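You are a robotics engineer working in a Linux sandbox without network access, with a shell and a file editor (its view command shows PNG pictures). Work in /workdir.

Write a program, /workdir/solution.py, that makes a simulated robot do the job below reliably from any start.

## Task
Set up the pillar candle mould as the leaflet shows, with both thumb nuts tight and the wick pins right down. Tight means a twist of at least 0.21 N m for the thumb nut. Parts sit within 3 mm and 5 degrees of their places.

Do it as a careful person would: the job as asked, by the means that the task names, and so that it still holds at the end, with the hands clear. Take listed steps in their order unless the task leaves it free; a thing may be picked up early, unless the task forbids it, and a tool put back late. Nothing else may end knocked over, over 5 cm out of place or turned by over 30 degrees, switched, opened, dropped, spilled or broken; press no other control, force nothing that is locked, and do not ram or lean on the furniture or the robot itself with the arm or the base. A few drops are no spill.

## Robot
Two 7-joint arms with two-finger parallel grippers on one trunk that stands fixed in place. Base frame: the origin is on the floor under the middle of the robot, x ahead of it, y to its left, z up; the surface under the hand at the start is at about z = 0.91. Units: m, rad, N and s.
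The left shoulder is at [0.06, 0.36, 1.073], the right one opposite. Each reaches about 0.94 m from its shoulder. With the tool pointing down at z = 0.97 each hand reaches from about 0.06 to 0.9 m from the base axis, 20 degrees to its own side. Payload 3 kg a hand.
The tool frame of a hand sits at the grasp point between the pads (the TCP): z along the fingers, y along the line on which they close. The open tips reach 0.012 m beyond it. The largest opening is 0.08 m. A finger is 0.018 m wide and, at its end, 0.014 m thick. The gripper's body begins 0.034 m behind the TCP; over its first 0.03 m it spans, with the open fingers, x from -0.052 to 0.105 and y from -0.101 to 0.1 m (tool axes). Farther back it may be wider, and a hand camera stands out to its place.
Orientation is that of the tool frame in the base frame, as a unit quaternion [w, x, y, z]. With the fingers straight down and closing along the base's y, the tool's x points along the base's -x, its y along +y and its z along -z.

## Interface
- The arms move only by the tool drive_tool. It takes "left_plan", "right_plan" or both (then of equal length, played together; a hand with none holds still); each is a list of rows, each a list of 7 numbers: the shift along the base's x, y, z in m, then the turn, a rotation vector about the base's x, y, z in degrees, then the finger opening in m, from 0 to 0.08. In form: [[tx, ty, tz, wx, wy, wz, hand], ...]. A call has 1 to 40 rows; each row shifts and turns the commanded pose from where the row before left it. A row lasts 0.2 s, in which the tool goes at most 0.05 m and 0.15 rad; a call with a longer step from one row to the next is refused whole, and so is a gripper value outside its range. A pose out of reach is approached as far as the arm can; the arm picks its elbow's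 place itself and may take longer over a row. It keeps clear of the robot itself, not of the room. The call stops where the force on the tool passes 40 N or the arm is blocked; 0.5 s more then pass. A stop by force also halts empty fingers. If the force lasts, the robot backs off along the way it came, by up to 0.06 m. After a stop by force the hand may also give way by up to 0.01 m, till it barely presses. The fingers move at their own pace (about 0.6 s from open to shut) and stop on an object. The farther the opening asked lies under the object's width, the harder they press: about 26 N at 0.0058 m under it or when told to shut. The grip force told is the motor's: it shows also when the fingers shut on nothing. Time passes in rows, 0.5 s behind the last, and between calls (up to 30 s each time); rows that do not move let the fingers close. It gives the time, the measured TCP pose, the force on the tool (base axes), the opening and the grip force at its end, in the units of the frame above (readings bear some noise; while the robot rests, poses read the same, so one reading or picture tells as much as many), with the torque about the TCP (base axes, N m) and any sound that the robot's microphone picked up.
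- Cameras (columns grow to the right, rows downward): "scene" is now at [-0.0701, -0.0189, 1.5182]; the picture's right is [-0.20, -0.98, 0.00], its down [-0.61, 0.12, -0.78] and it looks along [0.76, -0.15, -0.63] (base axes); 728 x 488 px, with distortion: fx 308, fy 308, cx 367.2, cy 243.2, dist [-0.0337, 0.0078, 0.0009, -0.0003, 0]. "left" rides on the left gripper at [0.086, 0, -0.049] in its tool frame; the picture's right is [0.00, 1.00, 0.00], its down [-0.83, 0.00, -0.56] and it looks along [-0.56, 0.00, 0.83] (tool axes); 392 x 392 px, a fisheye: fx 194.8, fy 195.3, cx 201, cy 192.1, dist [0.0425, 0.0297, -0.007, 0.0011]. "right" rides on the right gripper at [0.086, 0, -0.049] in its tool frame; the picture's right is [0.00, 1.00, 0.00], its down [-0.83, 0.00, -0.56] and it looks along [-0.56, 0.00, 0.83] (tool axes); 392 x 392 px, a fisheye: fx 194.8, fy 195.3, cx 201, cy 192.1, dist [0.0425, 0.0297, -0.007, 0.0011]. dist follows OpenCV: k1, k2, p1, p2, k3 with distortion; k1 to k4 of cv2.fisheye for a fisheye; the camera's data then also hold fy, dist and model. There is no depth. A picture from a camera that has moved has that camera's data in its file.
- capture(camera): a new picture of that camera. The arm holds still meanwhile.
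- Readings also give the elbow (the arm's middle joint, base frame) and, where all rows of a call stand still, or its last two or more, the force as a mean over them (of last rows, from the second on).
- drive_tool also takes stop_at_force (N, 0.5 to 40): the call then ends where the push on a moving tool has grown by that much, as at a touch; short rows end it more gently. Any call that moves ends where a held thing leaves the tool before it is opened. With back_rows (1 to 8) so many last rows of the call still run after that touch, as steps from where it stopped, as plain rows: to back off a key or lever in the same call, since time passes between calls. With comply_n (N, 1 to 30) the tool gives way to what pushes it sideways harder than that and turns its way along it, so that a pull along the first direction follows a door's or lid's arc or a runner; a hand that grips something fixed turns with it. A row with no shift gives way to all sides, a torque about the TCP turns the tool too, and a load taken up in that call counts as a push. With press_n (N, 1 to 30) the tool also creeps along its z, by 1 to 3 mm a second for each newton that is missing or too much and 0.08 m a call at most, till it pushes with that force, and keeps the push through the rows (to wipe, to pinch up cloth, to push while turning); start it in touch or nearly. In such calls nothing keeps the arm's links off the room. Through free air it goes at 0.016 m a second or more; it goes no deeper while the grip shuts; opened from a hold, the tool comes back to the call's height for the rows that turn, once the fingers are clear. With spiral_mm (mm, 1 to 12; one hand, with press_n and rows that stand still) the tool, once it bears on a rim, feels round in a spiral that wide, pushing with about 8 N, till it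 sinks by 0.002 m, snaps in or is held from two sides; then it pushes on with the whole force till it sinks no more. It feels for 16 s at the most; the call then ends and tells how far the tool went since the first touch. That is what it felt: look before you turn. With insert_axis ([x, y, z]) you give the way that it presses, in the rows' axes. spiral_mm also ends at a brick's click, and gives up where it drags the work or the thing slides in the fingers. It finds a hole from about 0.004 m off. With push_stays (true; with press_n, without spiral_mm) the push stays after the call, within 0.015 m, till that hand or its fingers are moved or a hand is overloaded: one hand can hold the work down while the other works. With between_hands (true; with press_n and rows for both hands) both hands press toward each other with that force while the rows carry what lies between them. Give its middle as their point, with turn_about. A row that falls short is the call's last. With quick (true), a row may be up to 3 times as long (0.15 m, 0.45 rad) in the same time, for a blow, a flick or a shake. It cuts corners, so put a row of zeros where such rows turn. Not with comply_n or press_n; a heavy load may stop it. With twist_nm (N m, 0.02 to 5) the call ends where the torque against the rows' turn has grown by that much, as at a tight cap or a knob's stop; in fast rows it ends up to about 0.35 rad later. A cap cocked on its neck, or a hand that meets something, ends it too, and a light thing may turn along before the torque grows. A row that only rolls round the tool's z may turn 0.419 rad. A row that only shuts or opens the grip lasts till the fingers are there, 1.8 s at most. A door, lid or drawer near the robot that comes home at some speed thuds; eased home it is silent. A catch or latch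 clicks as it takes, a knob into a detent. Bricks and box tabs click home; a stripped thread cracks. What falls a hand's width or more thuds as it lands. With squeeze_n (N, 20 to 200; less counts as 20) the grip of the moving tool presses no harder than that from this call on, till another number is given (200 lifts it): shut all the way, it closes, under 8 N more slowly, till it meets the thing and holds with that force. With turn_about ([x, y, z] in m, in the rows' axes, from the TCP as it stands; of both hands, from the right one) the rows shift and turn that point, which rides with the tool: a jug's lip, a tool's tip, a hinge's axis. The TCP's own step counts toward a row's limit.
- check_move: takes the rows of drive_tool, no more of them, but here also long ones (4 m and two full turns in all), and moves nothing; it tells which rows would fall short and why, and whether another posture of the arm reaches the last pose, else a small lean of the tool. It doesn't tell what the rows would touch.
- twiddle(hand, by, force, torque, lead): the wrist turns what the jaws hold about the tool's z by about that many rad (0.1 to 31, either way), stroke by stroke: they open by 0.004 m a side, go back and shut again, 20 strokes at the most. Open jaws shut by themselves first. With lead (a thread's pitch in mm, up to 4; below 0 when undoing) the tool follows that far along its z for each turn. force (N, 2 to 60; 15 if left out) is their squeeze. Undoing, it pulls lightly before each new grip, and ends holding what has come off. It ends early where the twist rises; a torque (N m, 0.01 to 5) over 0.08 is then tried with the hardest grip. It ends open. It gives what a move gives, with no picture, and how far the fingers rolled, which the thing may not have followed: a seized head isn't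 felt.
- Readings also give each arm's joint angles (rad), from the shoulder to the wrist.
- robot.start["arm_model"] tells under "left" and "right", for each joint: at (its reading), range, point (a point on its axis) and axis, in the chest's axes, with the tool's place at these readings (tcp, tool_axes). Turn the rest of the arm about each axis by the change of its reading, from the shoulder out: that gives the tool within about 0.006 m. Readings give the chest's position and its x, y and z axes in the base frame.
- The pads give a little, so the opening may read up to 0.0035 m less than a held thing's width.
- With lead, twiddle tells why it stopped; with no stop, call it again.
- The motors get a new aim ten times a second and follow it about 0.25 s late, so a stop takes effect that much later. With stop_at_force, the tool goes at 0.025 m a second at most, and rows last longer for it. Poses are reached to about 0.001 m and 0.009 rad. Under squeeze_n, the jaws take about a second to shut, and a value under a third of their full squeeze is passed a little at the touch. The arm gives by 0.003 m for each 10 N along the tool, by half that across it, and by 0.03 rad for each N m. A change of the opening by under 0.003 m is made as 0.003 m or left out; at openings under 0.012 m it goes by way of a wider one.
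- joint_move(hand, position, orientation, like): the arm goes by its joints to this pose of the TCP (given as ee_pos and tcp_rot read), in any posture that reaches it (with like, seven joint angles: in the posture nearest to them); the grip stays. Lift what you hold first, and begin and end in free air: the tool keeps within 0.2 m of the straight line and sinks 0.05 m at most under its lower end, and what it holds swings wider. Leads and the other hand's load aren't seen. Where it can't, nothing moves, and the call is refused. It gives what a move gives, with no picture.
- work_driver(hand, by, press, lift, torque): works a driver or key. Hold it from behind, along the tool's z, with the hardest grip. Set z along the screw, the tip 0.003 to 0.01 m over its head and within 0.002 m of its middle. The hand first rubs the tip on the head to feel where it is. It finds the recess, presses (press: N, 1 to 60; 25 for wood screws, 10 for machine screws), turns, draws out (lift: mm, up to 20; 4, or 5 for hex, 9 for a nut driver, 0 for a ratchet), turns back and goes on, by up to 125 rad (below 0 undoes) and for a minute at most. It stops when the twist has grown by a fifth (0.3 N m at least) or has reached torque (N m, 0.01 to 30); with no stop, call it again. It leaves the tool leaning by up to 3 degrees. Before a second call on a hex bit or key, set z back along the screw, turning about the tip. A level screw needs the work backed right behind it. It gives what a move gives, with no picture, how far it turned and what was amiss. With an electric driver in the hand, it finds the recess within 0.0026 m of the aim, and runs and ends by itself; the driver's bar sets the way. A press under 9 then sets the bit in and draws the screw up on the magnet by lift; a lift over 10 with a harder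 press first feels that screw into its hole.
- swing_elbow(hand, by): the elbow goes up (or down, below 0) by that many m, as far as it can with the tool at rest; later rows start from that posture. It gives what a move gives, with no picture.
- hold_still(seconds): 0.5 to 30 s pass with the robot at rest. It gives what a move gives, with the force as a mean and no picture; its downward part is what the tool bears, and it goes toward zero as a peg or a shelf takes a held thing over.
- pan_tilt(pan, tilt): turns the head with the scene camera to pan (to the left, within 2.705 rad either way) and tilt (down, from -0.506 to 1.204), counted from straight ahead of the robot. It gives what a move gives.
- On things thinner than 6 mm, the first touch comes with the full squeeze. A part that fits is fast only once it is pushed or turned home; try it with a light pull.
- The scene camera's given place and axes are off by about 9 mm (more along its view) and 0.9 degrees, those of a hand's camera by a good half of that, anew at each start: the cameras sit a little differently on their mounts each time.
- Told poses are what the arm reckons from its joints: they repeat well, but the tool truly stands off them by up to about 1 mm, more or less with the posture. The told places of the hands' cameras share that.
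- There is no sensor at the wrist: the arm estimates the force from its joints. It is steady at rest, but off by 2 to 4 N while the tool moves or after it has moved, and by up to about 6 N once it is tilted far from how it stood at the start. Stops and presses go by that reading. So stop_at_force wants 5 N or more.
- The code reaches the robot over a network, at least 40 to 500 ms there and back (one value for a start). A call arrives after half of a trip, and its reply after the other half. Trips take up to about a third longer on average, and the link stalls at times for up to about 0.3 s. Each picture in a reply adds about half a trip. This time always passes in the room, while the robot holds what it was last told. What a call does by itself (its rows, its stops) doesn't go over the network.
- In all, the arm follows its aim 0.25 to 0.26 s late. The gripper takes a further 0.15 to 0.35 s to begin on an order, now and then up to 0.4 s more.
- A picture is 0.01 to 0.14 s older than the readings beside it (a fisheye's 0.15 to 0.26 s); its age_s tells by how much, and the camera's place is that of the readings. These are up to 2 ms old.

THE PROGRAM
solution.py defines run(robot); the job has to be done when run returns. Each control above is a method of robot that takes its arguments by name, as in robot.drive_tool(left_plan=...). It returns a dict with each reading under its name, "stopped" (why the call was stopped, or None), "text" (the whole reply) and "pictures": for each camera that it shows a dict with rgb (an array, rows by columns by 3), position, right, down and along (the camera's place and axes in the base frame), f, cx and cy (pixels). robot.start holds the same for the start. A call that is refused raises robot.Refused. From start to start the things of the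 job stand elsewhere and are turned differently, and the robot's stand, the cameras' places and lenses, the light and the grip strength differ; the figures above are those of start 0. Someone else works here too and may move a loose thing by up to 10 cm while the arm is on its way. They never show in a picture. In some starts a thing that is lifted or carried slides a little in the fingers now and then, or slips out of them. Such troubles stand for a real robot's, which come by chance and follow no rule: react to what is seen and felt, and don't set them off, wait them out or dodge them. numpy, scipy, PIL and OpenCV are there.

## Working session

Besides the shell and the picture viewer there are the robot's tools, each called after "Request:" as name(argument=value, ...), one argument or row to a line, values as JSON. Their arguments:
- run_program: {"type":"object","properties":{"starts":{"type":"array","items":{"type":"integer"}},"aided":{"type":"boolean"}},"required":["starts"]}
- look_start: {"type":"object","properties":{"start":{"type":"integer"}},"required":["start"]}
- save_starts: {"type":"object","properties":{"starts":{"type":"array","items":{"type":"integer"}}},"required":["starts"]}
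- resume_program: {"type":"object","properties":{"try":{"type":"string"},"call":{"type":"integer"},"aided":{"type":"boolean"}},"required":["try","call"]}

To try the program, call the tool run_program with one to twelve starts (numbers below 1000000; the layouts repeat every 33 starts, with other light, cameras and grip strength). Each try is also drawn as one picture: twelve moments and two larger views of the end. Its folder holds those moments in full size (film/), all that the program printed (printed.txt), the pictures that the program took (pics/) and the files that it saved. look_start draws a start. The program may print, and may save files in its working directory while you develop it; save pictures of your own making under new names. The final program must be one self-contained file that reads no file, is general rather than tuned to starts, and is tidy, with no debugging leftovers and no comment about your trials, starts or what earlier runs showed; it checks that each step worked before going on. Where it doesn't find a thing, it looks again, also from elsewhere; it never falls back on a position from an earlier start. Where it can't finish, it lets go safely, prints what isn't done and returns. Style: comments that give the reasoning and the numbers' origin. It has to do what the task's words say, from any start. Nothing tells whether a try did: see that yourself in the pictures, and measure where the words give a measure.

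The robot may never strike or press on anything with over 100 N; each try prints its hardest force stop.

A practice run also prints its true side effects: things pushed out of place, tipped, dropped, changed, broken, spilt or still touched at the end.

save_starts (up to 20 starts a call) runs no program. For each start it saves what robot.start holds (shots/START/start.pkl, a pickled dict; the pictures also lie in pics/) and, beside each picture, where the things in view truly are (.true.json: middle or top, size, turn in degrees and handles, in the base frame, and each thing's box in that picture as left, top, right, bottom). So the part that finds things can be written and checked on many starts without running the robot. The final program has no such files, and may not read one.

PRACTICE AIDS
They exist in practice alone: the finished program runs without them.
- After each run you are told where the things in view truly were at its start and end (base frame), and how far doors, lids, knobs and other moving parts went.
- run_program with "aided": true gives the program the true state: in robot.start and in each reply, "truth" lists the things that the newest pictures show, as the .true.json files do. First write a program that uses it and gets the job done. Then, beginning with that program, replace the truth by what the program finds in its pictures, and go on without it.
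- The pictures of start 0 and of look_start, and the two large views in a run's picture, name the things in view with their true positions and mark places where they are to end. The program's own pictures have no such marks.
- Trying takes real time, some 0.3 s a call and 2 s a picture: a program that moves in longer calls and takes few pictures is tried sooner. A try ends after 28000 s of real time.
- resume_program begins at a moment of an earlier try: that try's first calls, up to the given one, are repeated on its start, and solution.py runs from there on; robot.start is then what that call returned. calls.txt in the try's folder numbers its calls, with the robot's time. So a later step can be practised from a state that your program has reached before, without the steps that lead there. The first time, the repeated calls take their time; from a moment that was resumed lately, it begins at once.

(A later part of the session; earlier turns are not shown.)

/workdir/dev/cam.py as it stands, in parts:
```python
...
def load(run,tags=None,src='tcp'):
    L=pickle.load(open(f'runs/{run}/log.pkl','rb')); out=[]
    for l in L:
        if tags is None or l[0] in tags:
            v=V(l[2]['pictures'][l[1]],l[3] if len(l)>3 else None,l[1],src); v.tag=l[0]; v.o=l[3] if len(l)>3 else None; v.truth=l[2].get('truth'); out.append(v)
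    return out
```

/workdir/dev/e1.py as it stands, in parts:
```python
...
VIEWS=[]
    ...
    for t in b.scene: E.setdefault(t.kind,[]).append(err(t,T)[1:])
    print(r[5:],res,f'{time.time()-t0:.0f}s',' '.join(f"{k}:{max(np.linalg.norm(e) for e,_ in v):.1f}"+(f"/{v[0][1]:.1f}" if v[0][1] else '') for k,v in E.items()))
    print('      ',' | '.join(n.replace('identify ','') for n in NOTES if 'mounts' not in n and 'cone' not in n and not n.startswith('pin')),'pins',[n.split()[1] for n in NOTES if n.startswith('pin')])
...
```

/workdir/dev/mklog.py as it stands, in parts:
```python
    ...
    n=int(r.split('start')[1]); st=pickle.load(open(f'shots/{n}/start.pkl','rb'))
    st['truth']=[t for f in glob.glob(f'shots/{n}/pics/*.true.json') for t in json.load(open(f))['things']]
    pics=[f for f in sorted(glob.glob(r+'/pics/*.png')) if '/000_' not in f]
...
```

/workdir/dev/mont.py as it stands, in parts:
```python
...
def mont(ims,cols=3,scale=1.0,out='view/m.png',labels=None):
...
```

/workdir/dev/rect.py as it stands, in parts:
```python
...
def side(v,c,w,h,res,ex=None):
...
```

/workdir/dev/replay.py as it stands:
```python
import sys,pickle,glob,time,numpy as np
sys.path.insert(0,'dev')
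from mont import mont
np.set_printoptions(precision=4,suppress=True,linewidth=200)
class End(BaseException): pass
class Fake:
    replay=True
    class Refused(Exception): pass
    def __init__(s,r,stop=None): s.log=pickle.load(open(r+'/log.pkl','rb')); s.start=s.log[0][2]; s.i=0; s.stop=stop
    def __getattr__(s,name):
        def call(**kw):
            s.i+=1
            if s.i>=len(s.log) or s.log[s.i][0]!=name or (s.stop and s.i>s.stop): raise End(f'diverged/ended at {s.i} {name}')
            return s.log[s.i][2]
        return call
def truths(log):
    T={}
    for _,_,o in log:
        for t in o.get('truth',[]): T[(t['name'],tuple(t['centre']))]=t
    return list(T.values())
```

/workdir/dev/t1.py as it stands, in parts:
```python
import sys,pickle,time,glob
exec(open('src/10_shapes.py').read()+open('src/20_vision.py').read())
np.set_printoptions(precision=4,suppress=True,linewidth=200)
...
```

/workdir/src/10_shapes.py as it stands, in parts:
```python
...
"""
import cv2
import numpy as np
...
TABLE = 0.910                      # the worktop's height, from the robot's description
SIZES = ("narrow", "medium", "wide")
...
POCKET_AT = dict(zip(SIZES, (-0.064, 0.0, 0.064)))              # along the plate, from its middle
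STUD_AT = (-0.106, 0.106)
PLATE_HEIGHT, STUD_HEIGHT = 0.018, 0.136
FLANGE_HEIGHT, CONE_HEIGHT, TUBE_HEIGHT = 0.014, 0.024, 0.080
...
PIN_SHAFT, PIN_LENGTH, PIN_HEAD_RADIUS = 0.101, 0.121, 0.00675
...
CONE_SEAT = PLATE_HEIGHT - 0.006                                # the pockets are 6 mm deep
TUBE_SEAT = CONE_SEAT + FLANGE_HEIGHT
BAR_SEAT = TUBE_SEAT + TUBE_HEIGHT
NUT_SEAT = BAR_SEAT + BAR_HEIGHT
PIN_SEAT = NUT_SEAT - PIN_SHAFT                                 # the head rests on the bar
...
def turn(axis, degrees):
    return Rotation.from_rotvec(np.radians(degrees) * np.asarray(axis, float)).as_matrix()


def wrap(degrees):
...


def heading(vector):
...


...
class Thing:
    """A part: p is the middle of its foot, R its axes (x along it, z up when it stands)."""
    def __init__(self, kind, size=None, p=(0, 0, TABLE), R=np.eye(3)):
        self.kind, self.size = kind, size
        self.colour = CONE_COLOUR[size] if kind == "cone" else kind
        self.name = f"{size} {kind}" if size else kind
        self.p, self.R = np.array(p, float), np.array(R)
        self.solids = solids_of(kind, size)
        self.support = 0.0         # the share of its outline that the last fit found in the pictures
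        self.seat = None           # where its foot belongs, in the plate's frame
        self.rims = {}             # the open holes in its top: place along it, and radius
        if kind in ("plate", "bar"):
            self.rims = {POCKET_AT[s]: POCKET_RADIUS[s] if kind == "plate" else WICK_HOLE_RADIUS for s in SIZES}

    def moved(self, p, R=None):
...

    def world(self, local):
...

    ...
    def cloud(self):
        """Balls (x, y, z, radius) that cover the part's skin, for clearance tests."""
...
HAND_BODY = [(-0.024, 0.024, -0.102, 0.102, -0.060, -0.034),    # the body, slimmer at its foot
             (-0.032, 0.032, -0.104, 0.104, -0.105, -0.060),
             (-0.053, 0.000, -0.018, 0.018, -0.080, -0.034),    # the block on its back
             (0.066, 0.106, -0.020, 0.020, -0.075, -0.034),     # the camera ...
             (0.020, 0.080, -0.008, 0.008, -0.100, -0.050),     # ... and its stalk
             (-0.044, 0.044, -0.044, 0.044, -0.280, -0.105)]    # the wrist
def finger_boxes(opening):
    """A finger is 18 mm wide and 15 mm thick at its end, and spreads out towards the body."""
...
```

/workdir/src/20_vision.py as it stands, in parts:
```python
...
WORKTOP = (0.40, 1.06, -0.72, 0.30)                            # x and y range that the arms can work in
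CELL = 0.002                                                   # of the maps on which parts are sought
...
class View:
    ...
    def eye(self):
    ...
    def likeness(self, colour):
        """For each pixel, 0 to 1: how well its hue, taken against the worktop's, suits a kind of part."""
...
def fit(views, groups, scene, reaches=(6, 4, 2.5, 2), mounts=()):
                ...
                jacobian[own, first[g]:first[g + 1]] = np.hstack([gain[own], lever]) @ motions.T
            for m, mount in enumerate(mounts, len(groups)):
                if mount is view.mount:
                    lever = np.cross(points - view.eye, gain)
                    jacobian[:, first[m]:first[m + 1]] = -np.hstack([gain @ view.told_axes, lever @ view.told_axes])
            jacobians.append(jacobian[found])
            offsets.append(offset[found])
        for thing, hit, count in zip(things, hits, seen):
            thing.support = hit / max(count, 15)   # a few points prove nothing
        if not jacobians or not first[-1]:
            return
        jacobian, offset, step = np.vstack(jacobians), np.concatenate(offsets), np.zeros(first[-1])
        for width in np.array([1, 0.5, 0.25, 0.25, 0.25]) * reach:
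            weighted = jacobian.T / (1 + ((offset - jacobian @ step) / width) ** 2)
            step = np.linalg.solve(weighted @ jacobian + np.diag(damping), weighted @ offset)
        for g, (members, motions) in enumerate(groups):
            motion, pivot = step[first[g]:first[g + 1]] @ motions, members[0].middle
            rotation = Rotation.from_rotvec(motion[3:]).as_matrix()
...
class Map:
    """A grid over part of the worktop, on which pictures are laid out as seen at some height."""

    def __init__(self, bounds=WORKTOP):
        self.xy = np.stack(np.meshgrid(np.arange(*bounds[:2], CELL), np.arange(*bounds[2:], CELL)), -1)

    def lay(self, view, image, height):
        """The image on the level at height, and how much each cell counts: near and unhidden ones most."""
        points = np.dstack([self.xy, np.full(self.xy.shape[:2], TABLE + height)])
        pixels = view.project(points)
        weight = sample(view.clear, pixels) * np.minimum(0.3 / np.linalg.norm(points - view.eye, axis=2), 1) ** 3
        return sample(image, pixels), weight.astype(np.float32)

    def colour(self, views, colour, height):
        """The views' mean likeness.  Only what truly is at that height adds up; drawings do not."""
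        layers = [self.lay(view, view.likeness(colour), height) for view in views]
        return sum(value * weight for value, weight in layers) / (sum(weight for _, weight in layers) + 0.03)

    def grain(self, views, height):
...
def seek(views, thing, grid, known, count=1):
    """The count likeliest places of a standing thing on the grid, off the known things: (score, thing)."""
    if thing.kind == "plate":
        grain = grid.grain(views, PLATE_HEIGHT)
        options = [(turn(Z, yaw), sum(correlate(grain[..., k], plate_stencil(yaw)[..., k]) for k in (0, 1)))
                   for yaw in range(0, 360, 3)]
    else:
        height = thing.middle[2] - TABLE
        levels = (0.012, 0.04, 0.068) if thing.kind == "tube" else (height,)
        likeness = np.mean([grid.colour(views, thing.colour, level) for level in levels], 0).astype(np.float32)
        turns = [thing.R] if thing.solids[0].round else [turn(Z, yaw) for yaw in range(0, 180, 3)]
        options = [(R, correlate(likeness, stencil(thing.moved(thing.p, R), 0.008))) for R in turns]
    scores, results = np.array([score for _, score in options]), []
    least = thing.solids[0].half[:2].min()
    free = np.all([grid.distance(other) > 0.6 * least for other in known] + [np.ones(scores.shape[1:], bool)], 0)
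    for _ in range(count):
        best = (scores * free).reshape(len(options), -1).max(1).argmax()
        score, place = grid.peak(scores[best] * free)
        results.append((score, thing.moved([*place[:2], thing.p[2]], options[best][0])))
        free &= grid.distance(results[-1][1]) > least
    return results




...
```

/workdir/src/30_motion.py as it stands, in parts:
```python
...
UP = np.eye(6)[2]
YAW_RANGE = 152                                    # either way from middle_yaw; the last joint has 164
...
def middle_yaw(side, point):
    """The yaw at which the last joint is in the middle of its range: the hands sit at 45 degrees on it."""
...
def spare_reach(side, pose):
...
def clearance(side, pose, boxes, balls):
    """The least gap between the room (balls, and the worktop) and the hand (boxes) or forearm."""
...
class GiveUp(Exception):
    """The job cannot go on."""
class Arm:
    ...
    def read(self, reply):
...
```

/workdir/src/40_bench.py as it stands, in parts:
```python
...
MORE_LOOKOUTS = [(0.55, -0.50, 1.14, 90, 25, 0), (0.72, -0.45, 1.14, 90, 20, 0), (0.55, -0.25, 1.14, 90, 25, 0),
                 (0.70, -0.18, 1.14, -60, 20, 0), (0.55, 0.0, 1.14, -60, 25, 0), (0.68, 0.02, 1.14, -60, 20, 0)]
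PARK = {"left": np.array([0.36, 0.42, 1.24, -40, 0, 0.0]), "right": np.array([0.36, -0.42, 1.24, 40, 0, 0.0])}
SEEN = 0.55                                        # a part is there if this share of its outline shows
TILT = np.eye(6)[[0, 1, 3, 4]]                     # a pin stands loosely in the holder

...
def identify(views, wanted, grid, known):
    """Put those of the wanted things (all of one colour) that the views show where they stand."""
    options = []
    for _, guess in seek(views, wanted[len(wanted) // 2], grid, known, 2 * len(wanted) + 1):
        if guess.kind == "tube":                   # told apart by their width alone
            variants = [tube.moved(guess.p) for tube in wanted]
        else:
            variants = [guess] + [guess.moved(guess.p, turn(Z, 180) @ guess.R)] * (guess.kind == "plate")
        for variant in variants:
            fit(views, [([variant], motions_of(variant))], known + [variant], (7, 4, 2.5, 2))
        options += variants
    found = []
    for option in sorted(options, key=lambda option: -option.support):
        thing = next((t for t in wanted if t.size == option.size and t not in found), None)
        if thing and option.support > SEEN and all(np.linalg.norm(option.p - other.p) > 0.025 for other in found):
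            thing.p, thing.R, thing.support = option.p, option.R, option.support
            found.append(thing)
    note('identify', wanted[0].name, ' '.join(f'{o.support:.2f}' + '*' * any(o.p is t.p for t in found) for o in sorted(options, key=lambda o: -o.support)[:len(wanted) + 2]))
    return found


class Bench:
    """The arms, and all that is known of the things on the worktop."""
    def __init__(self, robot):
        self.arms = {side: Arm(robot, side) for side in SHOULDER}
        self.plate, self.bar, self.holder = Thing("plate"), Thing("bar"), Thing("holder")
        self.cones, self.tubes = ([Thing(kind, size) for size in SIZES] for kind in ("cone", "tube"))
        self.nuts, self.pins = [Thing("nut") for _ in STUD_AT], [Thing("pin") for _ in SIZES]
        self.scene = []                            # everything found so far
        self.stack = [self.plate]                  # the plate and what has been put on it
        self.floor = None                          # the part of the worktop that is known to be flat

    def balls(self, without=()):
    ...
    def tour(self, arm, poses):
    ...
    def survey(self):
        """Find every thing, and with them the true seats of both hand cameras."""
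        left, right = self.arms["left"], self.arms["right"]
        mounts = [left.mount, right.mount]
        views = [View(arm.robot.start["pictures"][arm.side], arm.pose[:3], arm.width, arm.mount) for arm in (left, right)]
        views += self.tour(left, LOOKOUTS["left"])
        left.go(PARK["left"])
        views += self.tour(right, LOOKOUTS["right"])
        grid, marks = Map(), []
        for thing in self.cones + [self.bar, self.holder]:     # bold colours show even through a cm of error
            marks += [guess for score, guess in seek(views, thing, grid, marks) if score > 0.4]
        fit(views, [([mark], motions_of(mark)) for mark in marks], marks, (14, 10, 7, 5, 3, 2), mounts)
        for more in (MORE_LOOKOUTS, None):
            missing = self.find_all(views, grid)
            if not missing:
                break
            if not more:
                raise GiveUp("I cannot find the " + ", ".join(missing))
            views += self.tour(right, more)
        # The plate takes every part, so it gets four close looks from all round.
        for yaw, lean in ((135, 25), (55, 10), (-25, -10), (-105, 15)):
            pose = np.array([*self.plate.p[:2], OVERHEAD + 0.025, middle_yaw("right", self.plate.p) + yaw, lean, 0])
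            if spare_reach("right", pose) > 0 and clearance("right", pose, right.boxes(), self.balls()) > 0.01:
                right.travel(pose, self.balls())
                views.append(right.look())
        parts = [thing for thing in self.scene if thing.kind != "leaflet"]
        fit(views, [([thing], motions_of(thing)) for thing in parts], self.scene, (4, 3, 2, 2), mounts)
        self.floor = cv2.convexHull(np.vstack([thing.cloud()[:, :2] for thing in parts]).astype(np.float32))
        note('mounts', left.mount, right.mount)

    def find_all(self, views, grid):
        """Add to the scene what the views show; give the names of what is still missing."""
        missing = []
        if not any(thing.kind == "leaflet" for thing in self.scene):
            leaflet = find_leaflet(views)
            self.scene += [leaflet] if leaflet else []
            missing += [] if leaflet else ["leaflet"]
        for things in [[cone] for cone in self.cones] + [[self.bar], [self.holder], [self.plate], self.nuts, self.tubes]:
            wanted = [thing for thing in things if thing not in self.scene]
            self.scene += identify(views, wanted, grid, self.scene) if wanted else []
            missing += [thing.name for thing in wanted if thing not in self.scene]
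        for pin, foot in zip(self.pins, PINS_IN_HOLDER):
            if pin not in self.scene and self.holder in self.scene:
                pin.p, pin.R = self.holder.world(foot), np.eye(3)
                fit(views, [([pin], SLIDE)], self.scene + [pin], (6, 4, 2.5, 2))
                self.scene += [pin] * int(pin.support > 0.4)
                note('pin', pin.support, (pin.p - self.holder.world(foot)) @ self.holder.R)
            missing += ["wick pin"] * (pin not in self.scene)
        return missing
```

```bash
cd /workdir && cat > dev/e3.py <<'EOF'
import sys; A=sys.argv[1:]; sys.argv=sys.argv[:1]
exec(open('dev/e1.py').read())
ims=[]
for r in A:
    VIEWS.clear(); F=Fake(r); b=Bench(F)
    try: b.survey()
    except (GiveUp,End) as e: print(e)
    g=Map(); V=VIEWS[:11]
    for lv in (0.004,0.04): ims.append((g.colour(V,'tube',lv)*255).astype(np.uint8)[::-1,::-1].T[::1,::1])
    L=[g.lay(v,v.rgb,0.004) for v in V]; m=sum(a*w[...,None] for a,w in L)/(sum(w for _,w in L)[...,None]+1e-3)
    ims.append(np.clip(m*180,0,255).astype(np.uint8)[::-1,::-1].transpose(1,0,2))
mont(ims,cols=3,scale=0.9)
EOF
python3 dev/e3.py runs/021_start9 runs/021_start4
```

```text
I cannot find the wide tube
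```

View /workdir/view/m.png

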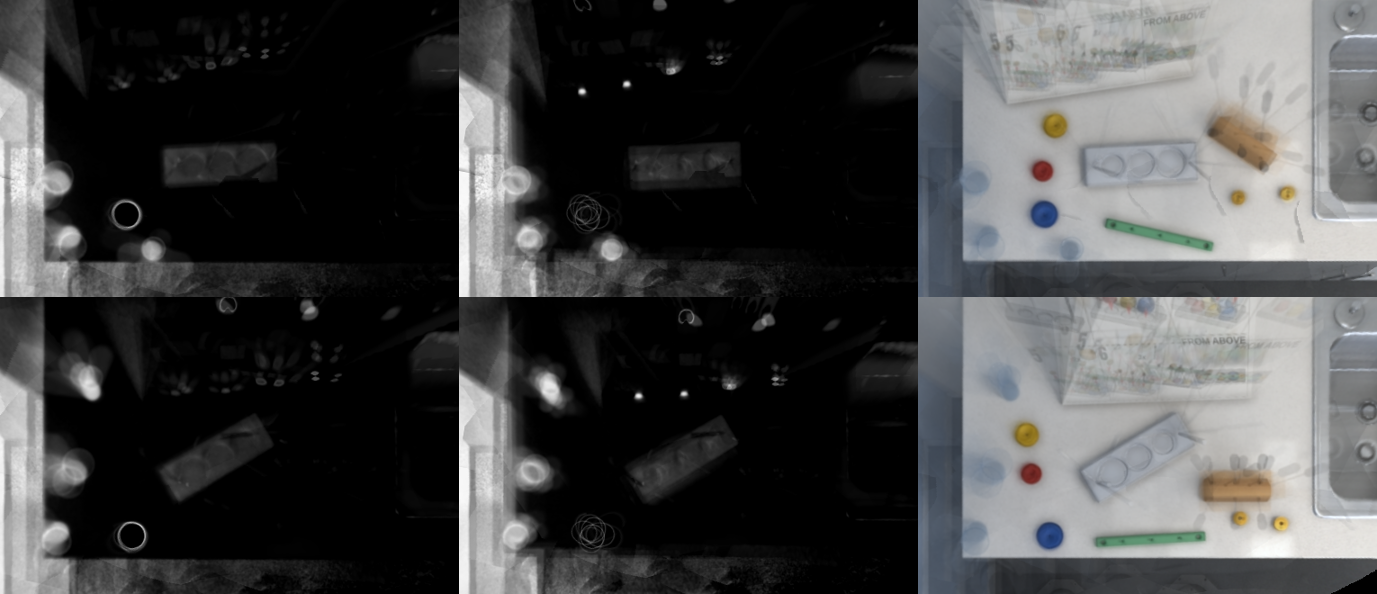

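```bash
cd /workdir && python3 - <<'EOF'
s=open('src/20_vision.py').read()
s=s.replace('''    """A grid over part of the worktop, on which pictures are laid out as seen at some height."""

    def __init__(self, bounds=WORKTOP):
        self.xy = np.stack(np.meshgrid(np.arange(*bounds[:2], CELL), np.arange(*bounds[2:], CELL)), -1)
''','''    """A grid over the worktop, on which pictures are laid out as seen at some height."""

    def __init__(self, bounds=WORKTOP):
        self.xy = np.stack(np.meshgrid(np.arange(*bounds[:2], CELL), np.arange(*bounds[2:], CELL)), -1)
        self.top = np.ones(self.xy.shape[:2], np.uint8)        # 1 on the worktop

    def find_top(self, views):
        """The worktop is the hull of the largest pale patch; the wall beyond it has the tubes' tint."""
        pale = self.mean(views, [view.rgb.min(2) for view in views], 0) > 0.75
        pale = cv2.morphologyEx(pale.astype(np.uint8), cv2.MORPH_OPEN, np.ones((9, 9), np.uint8))
        patches = cv2.findContours(pale, cv2.RETR_EXTERNAL, cv2.CHAIN_APPROX_SIMPLE)[0]
        if patches:
            self.top = cv2.fillConvexPoly(0 * pale, cv2.convexHull(max(patches, key=cv2.contourArea)), 1)
''')
s=s.replace('''    def colour(self, views, colour, height):
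        """The views' mean likeness.  Only what truly is at that height adds up; drawings do not."""
        layers = [self.lay(view, view.likeness(colour), height) for view in views]
        return sum(value * weight for value, weight in layers) / (sum(weight for _, weight in layers) + 0.03)
''','''    def mean(self, views, images, height):
        layers = [self.lay(view, image, height) for view, image in zip(views, images)]
        return sum(value * weight for value, weight in layers) / (sum(weight for _, weight in layers) + 0.03)

    def colour(self, views, colour, height):
        """The views' mean likeness.  Only what truly is at that height adds up; drawings do not."""
        return self.top * self.mean(views, [view.likeness(colour) for view in views], height)
''')
s=s.replace("levels = (0.012, 0.04, 0.068) if","levels = (0.004, 0.03, 0.06) if")
s=s.replace('''            thing.support = hit / max(count, 15)   # a few points prove nothing
''','''            thing.support, thing.sighted = hit / max(count, 15), count         # a few points prove nothing
''')
open('src/20_vision.py','w').write(s)
s=open('src/10_shapes.py').read()
s=s.replace('''        self.support = 0.0         # the share of its outline that the last fit found in the pictures
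''','''        self.sighted = 0           # how many points of its outline the last fit had in sight ...
        self.support = 0.0         # ... and what share of them it found in the pictures
''')
open('src/10_shapes.py','w').write(s)
s=open('src/40_bench.py').read()
s=s.replace('''        self.floor = None                          # the part of the worktop that is known to be flat
''','''        self.grid = Map()
        self.floor = None                          # the part of the worktop that is known to be flat
''')
s=s.replace('''        grid, marks = Map(), []
''','''        marks = []
''').replace("seek(views, thing, grid, marks)","seek(views, thing, self.grid, marks)")
s=s.replace('''        for more in (MORE_LOOKOUTS, None):
            missing = self.find_all(views, grid)
            if not missing:
                break
            if not more:
                raise GiveUp("I cannot find the " + ", ".join(missing))
            views += self.tour(right, more)
''','''        self.grid.find_top(views)
        if self.find_all(views):
            views += self.tour(right, MORE_LOOKOUTS)
            if missing := self.find_all(views):
                raise GiveUp("I cannot find the " + ", ".join(missing))
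''')
s=s.replace("def find_all(self, views, grid):","def find_all(self, views):").replace("identify(views, wanted, grid, self.scene) if","identify(views, wanted, self.grid, self.scene) if")
s=s.replace('''        if thing and option.support > SEEN and''','''        if thing and option.support > FOUND and''')
s=s.replace('''SEEN = 0.55                                        # a part is there if this share of its outline shows
''','''FOUND = 0.66                                       # a look-alike has at most half to two thirds of a part's outline
SEEN = 0.5                                         # a part is where it was thought if this share of it shows
''')
open('src/40_bench.py','w').write(s)
EOF
cat > src/50_plan.py <<'EOF'


# ---------------------------------------------------------------------------------------------
# Choosing grasps
# ---------------------------------------------------------------------------------------------
class Grip(NamedTuple):
    tips: float        # the fingertips' height over the part's foot
    squeeze: float     # N
    leans: tuple       # for fitting it, best first; 10 shows the camera a little more of the seat
    entry: float       # how high over its seat the foot first meets what it has to pass


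GRIPS = {"cone": Grip(0.0072, 20, (10, 0, 20, -10, 30), PLATE_HEIGHT - CONE_SEAT),     # tips just over the plate
         "tube": Grip(0.057, 30, (10, 0, 20, -10, 30, -20), CONE_HEIGHT - FLANGE_HEIGHT),   # palm just over the rim
         "bar": Grip(0.002, 40, (10, 0, 20, -10), STUD_HEIGHT - BAR_SEAT),
         "nut": Grip(0.002, 20, (0,), STUD_HEIGHT - NUT_SEAT),                         # it is turned by the last joint
         "pin": Grip(PIN_SHAFT + 0.0015, 30, (10, 0, -10, 20, -20), PIN_SHAFT)}
FERRY_LEANS = (10, 0, 20, 30, -10, -20, 35, 40, 45, 50, 55)      # leaning outwards lengthens the reach
ROOMY = 0.010          # more clearance than this is no better
TIGHT = -0.001         # the hand's boxes are 2 to 4 mm larger than the hand


def width_of(part):
    return 2 * part.solids[0].half[1]


def opening_for(part, wide):
    """Wide to take a part up, as its place is less sure then; barely open to let go among its neighbours."""
    return min(width_of(part) + (0.015 if part.kind == "pin" else 0.022) * (1 if wide else 0.5), 0.08)


def grasp_pose(part, yaw, lean):
    """The pose that holds a standing part with the lowest corner of the fingertips at its height."""
    dip = 0.012 * np.cos(np.radians(lean)) + 0.009 * abs(np.sin(np.radians(lean)))
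    return np.array([*part.middle[:2], part.p[2] + GRIPS[part.kind].tips + dip, yaw, lean, 0])


def best_grasp(side, part, lean, opening, balls, rise, heading_=None):
    """(clearance, pose) of the roomiest grasp that stays in reach when raised by rise.

    With heading_, the fingers have to close across that direction.
    """
    middle = middle_yaw(side, part.p)
    turns = np.arange(-YAW_RANGE + 2, YAW_RANGE, 6.0) if heading_ is None else wrap(heading_ - middle + np.array([0, 180]))
    boxes, best = HAND_BODY + finger_boxes(opening), (-np.inf, -np.inf, None)
    balls = balls[np.linalg.norm(balls[:, :2] - part.p[:2], axis=1) < 0.45]
    for off in turns[abs(turns) <= YAW_RANGE + 8]:
        pose = grasp_pose(part, middle + off, lean)
        spare = min(spare_reach(side, pose), spare_reach(side, pose + rise * UP))
        if spare > 0.002:
            room = min(clearance(side, pose, boxes, balls), ROOMY)
            merit = room + 0.1 * min(spare, 0.03) - 1e-5 * abs(off)
            best = max(best, (merit, room, pose), key=lambda option: option[0])
    return best[1:]
EOF
sed -i 's/^import cv2$/from typing import NamedTuple\n\nimport cv2/' src/10_shapes.py
cat > dev/p1.py <<'EOF'
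import sys; A=sys.argv[1:]; sys.argv=sys.argv[:1]
exec(open('dev/e1.py').read()); exec(open('src/50_plan.py').read())
import json,os
def layout(n):
    if os.path.exists(f'dev/scene_{n}.pkl') and n!=9: return [Thing(*a) for a in pickle.load(open(f'dev/scene_{n}.pkl','rb'))]
    T={}
    for f in glob.glob(f'shots/{n}/pics/*.true.json'):
        for t in json.load(open(f))['things']: T[(t['name'],tuple(t['centre']))]=t
    S=[]
    for t in T.values():
        nm=t['name']; p=(*t['centre'][:2],TABLE); R=turn(Z,t['yaw'])
        if 'cone' in nm: S.append(Thing('cone',SIZES[('red','yellow','blue').index(nm.split()[0])],p))
        elif 'tube' in nm: S.append(Thing('tube',nm.split()[0],p))
        elif 'wick' in nm: S.append(Thing('pin',None,(*p[:2],0.916)))
        elif 'leaf' in nm: R=turn(Z,t['yaw']+90); S.append(Thing('leaflet',None,p-0.097*R[:,0],R@turn(Y,29)))
        else: S.append(Thing(nm.split()[-1],None,p,R if 'nut' not in nm else np.eye(3)))
    if not any(t.kind=='leaflet' for t in S): S.append(Thing('leaflet',None,(0.855,-0.2,TABLE),turn(Y,29)))
    return S
for n in map(int,A):
    S=layout(n); t0=time.time(); get=lambda k,s=None:[t for t in S if t.kind==k and t.size==s]; plate=get('plate')[0]; out=[]
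    jobs=[(get(k,s)[0],(POCKET_AT[s],0,z)) for k,z in(('cone',CONE_SEAT),('tube',TUBE_SEAT)) for s in SIZES if get(k,s)]+[(get('bar')[0],(0,0,BAR_SEAT))]+[(t,(x,0,NUT_SEAT)) for t,x in zip(get('nut'),STUD_AT)]+[(t,(POCKET_AT[s],0,PIN_SEAT)) for t,s in zip(get('pin'),SIZES)]
    for part,seat in jobs:
        balls=np.vstack([t.cloud() for t in S if t is not part]); goal=part.moved(plate.world(seat),plate.R); g=GRIPS[part.kind]; res=None
        h0=heading(part.R[:,0]) if part.kind=='bar' else heading(get('holder')[0].R[:,0])+90 if part.kind=='pin' else None
        h1=heading(plate.R[:,0]) if part.kind=='bar' else None
        for side in('right','left'):
            for lean in g.leans:
                a,pa=best_grasp(side,part,lean,opening_for(part,True),balls,0.06,h0)
                if a<TIGHT: continue
                b,pb=best_grasp(side,goal,lean,opening_for(part,False),balls,g.entry+0.02,h1)
                if res is None or min(a,b)>res[0]+0.002: res=(min(a,b),f'{side[0]}{lean}:{a*1000:.0f}/{b*1000:.0f}')
                if min(a,b)>0.005: break
            if res and res[0]>TIGHT: break
        if not res or res[0]<TIGHT:
            f=max((best_grasp('left',part,l,opening_for(part,True),balls,0.06,h0)[0]-1e-5*abs(l),l) for l in FERRY_LEANS)
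            out.append(f'[{part.name} {res and res[1]} ferry {f[1]}:{f[0]*1000:.0f}]')
        else: out.append(res[1])
        part.p,part.R=goal.p,goal.R
    print(n,' '.join(out),f'{time.time()-t0:.0f}s',flush=True)
EOF
python3 dev/e1.py runs/021_start9 runs/021_start10; (python3 dev/p1.py $(seq 0 16) > /tmp/a.txt & python3 dev/p1.py $(seq 17 32) > /tmp/b.txt; wait); cat /tmp/a.txt /tmp/b.txt
```

```text
0 r20:6/10 r10:10/10 r10:10/10 r10:10/10 l20:10/8 r10:10/10 r10:10/10 r0:10/10 r0:10/10 r10:2/10 r10:6/10 r10:10/10 1s
1 r10:10/10 r20:10/10 r10:10/8 r10:10/10 l30:10/10 r10:10/10 r10:10/10 r0:10/10 r0:3/10 r10:2/10 r10:6/10 r10:10/10 1s
2 r10:10/9 l10:10/10 r10:10/10 r10:10/10 r10:10/10 r10:10/10 r10:10/10 r0:10/10 r0:10/10 r10:2/10 r10:6/10 r10:10/10 1s
3 r20:8/10 r10:10/10 r10:10/10 [narrow tube None ferry 40:10] r10:10/10 r10:10/10 [bar None ferry 0:-14] r0:10/10 r0:10/10 r10:2/10 r10:6/10 r10:10/10 1s
4 r10:10/9 r10:10/10 r10:10/9 [narrow tube l20:10/-inf ferry 20:10] r10:10/10 r10:10/10 r10:10/10 r0:10/10 r0:3/10 r10:2/10 r10:6/10 r10:10/10 1s
5 r-10:7/5 l20:10/1 r10:10/6 r10:10/10 r10:10/10 r20:10/6 r10:10/10 r0:10/10 r0:6/10 r10:2/10 r10:6/10 r10:10/10 1s
6 r10:10/10 r20:3/10 r20:6/8 r10:10/10 r10:10/10 r10:10/10 r0:7/10 r0:10/10 r0:3/10 r10:2/10 r10:6/10 r10:10/10 1s
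7 r10:10/9 [medium cone None ferry 50:-47] r10:10/10 r10:10/10 r10:10/10 r10:10/10 [bar None ferry -20:-9] r0:6/10 r0:10/10 r10:2/10 r10:6/10 r10:10/10 1s
8 r10:10/10 r20:4/10 r10:9/10 r10:10/10 [medium tube None ferry 50:10] r10:10/10 [bar None ferry 20:-5] r0:10/10 r0:10/10 r10:2/10 r10:6/10 r10:10/10 1s
9 r10:10/10 r10:10/10 r10:10/10 r10:10/10 r10:10/10 r10:10/10 r10:10/10 r0:10/10 r0:10/10 r10:3/10 r10:2/10 r10:10/10 1s
10 r10:10/10 r10:10/10 r10:10/10 r10:10/10 r20:10/10 r10:10/10 r10:10/10 r0:10/10 r0:10/10 r10:2/10 r10:6/10 r10:10/10 1s
11 r-10:3/6 r10:10/10 r10:10/9 r10:10/10 r10:10/10 r10:10/10 r10:10/10 r0:10/10 r0:10/10 r10:2/10 r10:6/10 r10:10/10 1s
12 r10:10/10 r10:10/10 r10:10/10 r10:10/10 r10:10/10 r10:10/10 r10:10/10 r0:10/10 r0:10/10 r10:3/10 r10:2/10 r10:10/10 1s
13 r10:10/9 l10:10/8 r10:10/10 r10:10/10 r10:10/10 r10:10/10 [bar None ferry -20:-8] r0:10/10 r0:10/10 r10:4/10 r10:2/10 r10:10/10 1s
14 r10:10/9 r10:10/10 r10:10/9 r10:10/10 r10:10/10 [wide tube l30:10/-inf ferry 30:10] r10:10/10 r0:10/10 r0:10/10 r10:3/10 r10:2/10 r10:10/10 1s
15 r10:8/10 r-10:10/10 r10:10/10 r10:10/10 l30:10/5 r10:10/10 r10:2/10 r0:10/10 r0:10/10 r10:3/10 r10:2/10 r10:10/10 1s
16 l30:9/7 r10:10/10 r10:7/10 r10:10/10 r10:10/10 r10:10/10 r20:4/10 r0:10/10 r0:10/10 r10:4/10 r10:2/10 r10:10/10 1sTraceback (most recent call last):
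  File "/workdir/dev/e1.py", line 28, in <module>
    try: b.survey()
         ~~~~~~~~^^
  File "<string>", line 816, in survey
  File "<string>", line 724, in travel
Mishap: the hand did not get where it was sent
Traceback (most recent call last):
  File "/workdir/dev/p1.py", line 24, in <module>
    h0=heading(part.R[:,0]) if part.kind=='bar' else heading(get('holder')[0].R[:,0])+90 if part.kind=='pin' else None
                                                             ~~~~~~~~~~~~~^^^
IndexError: list index out of range
```

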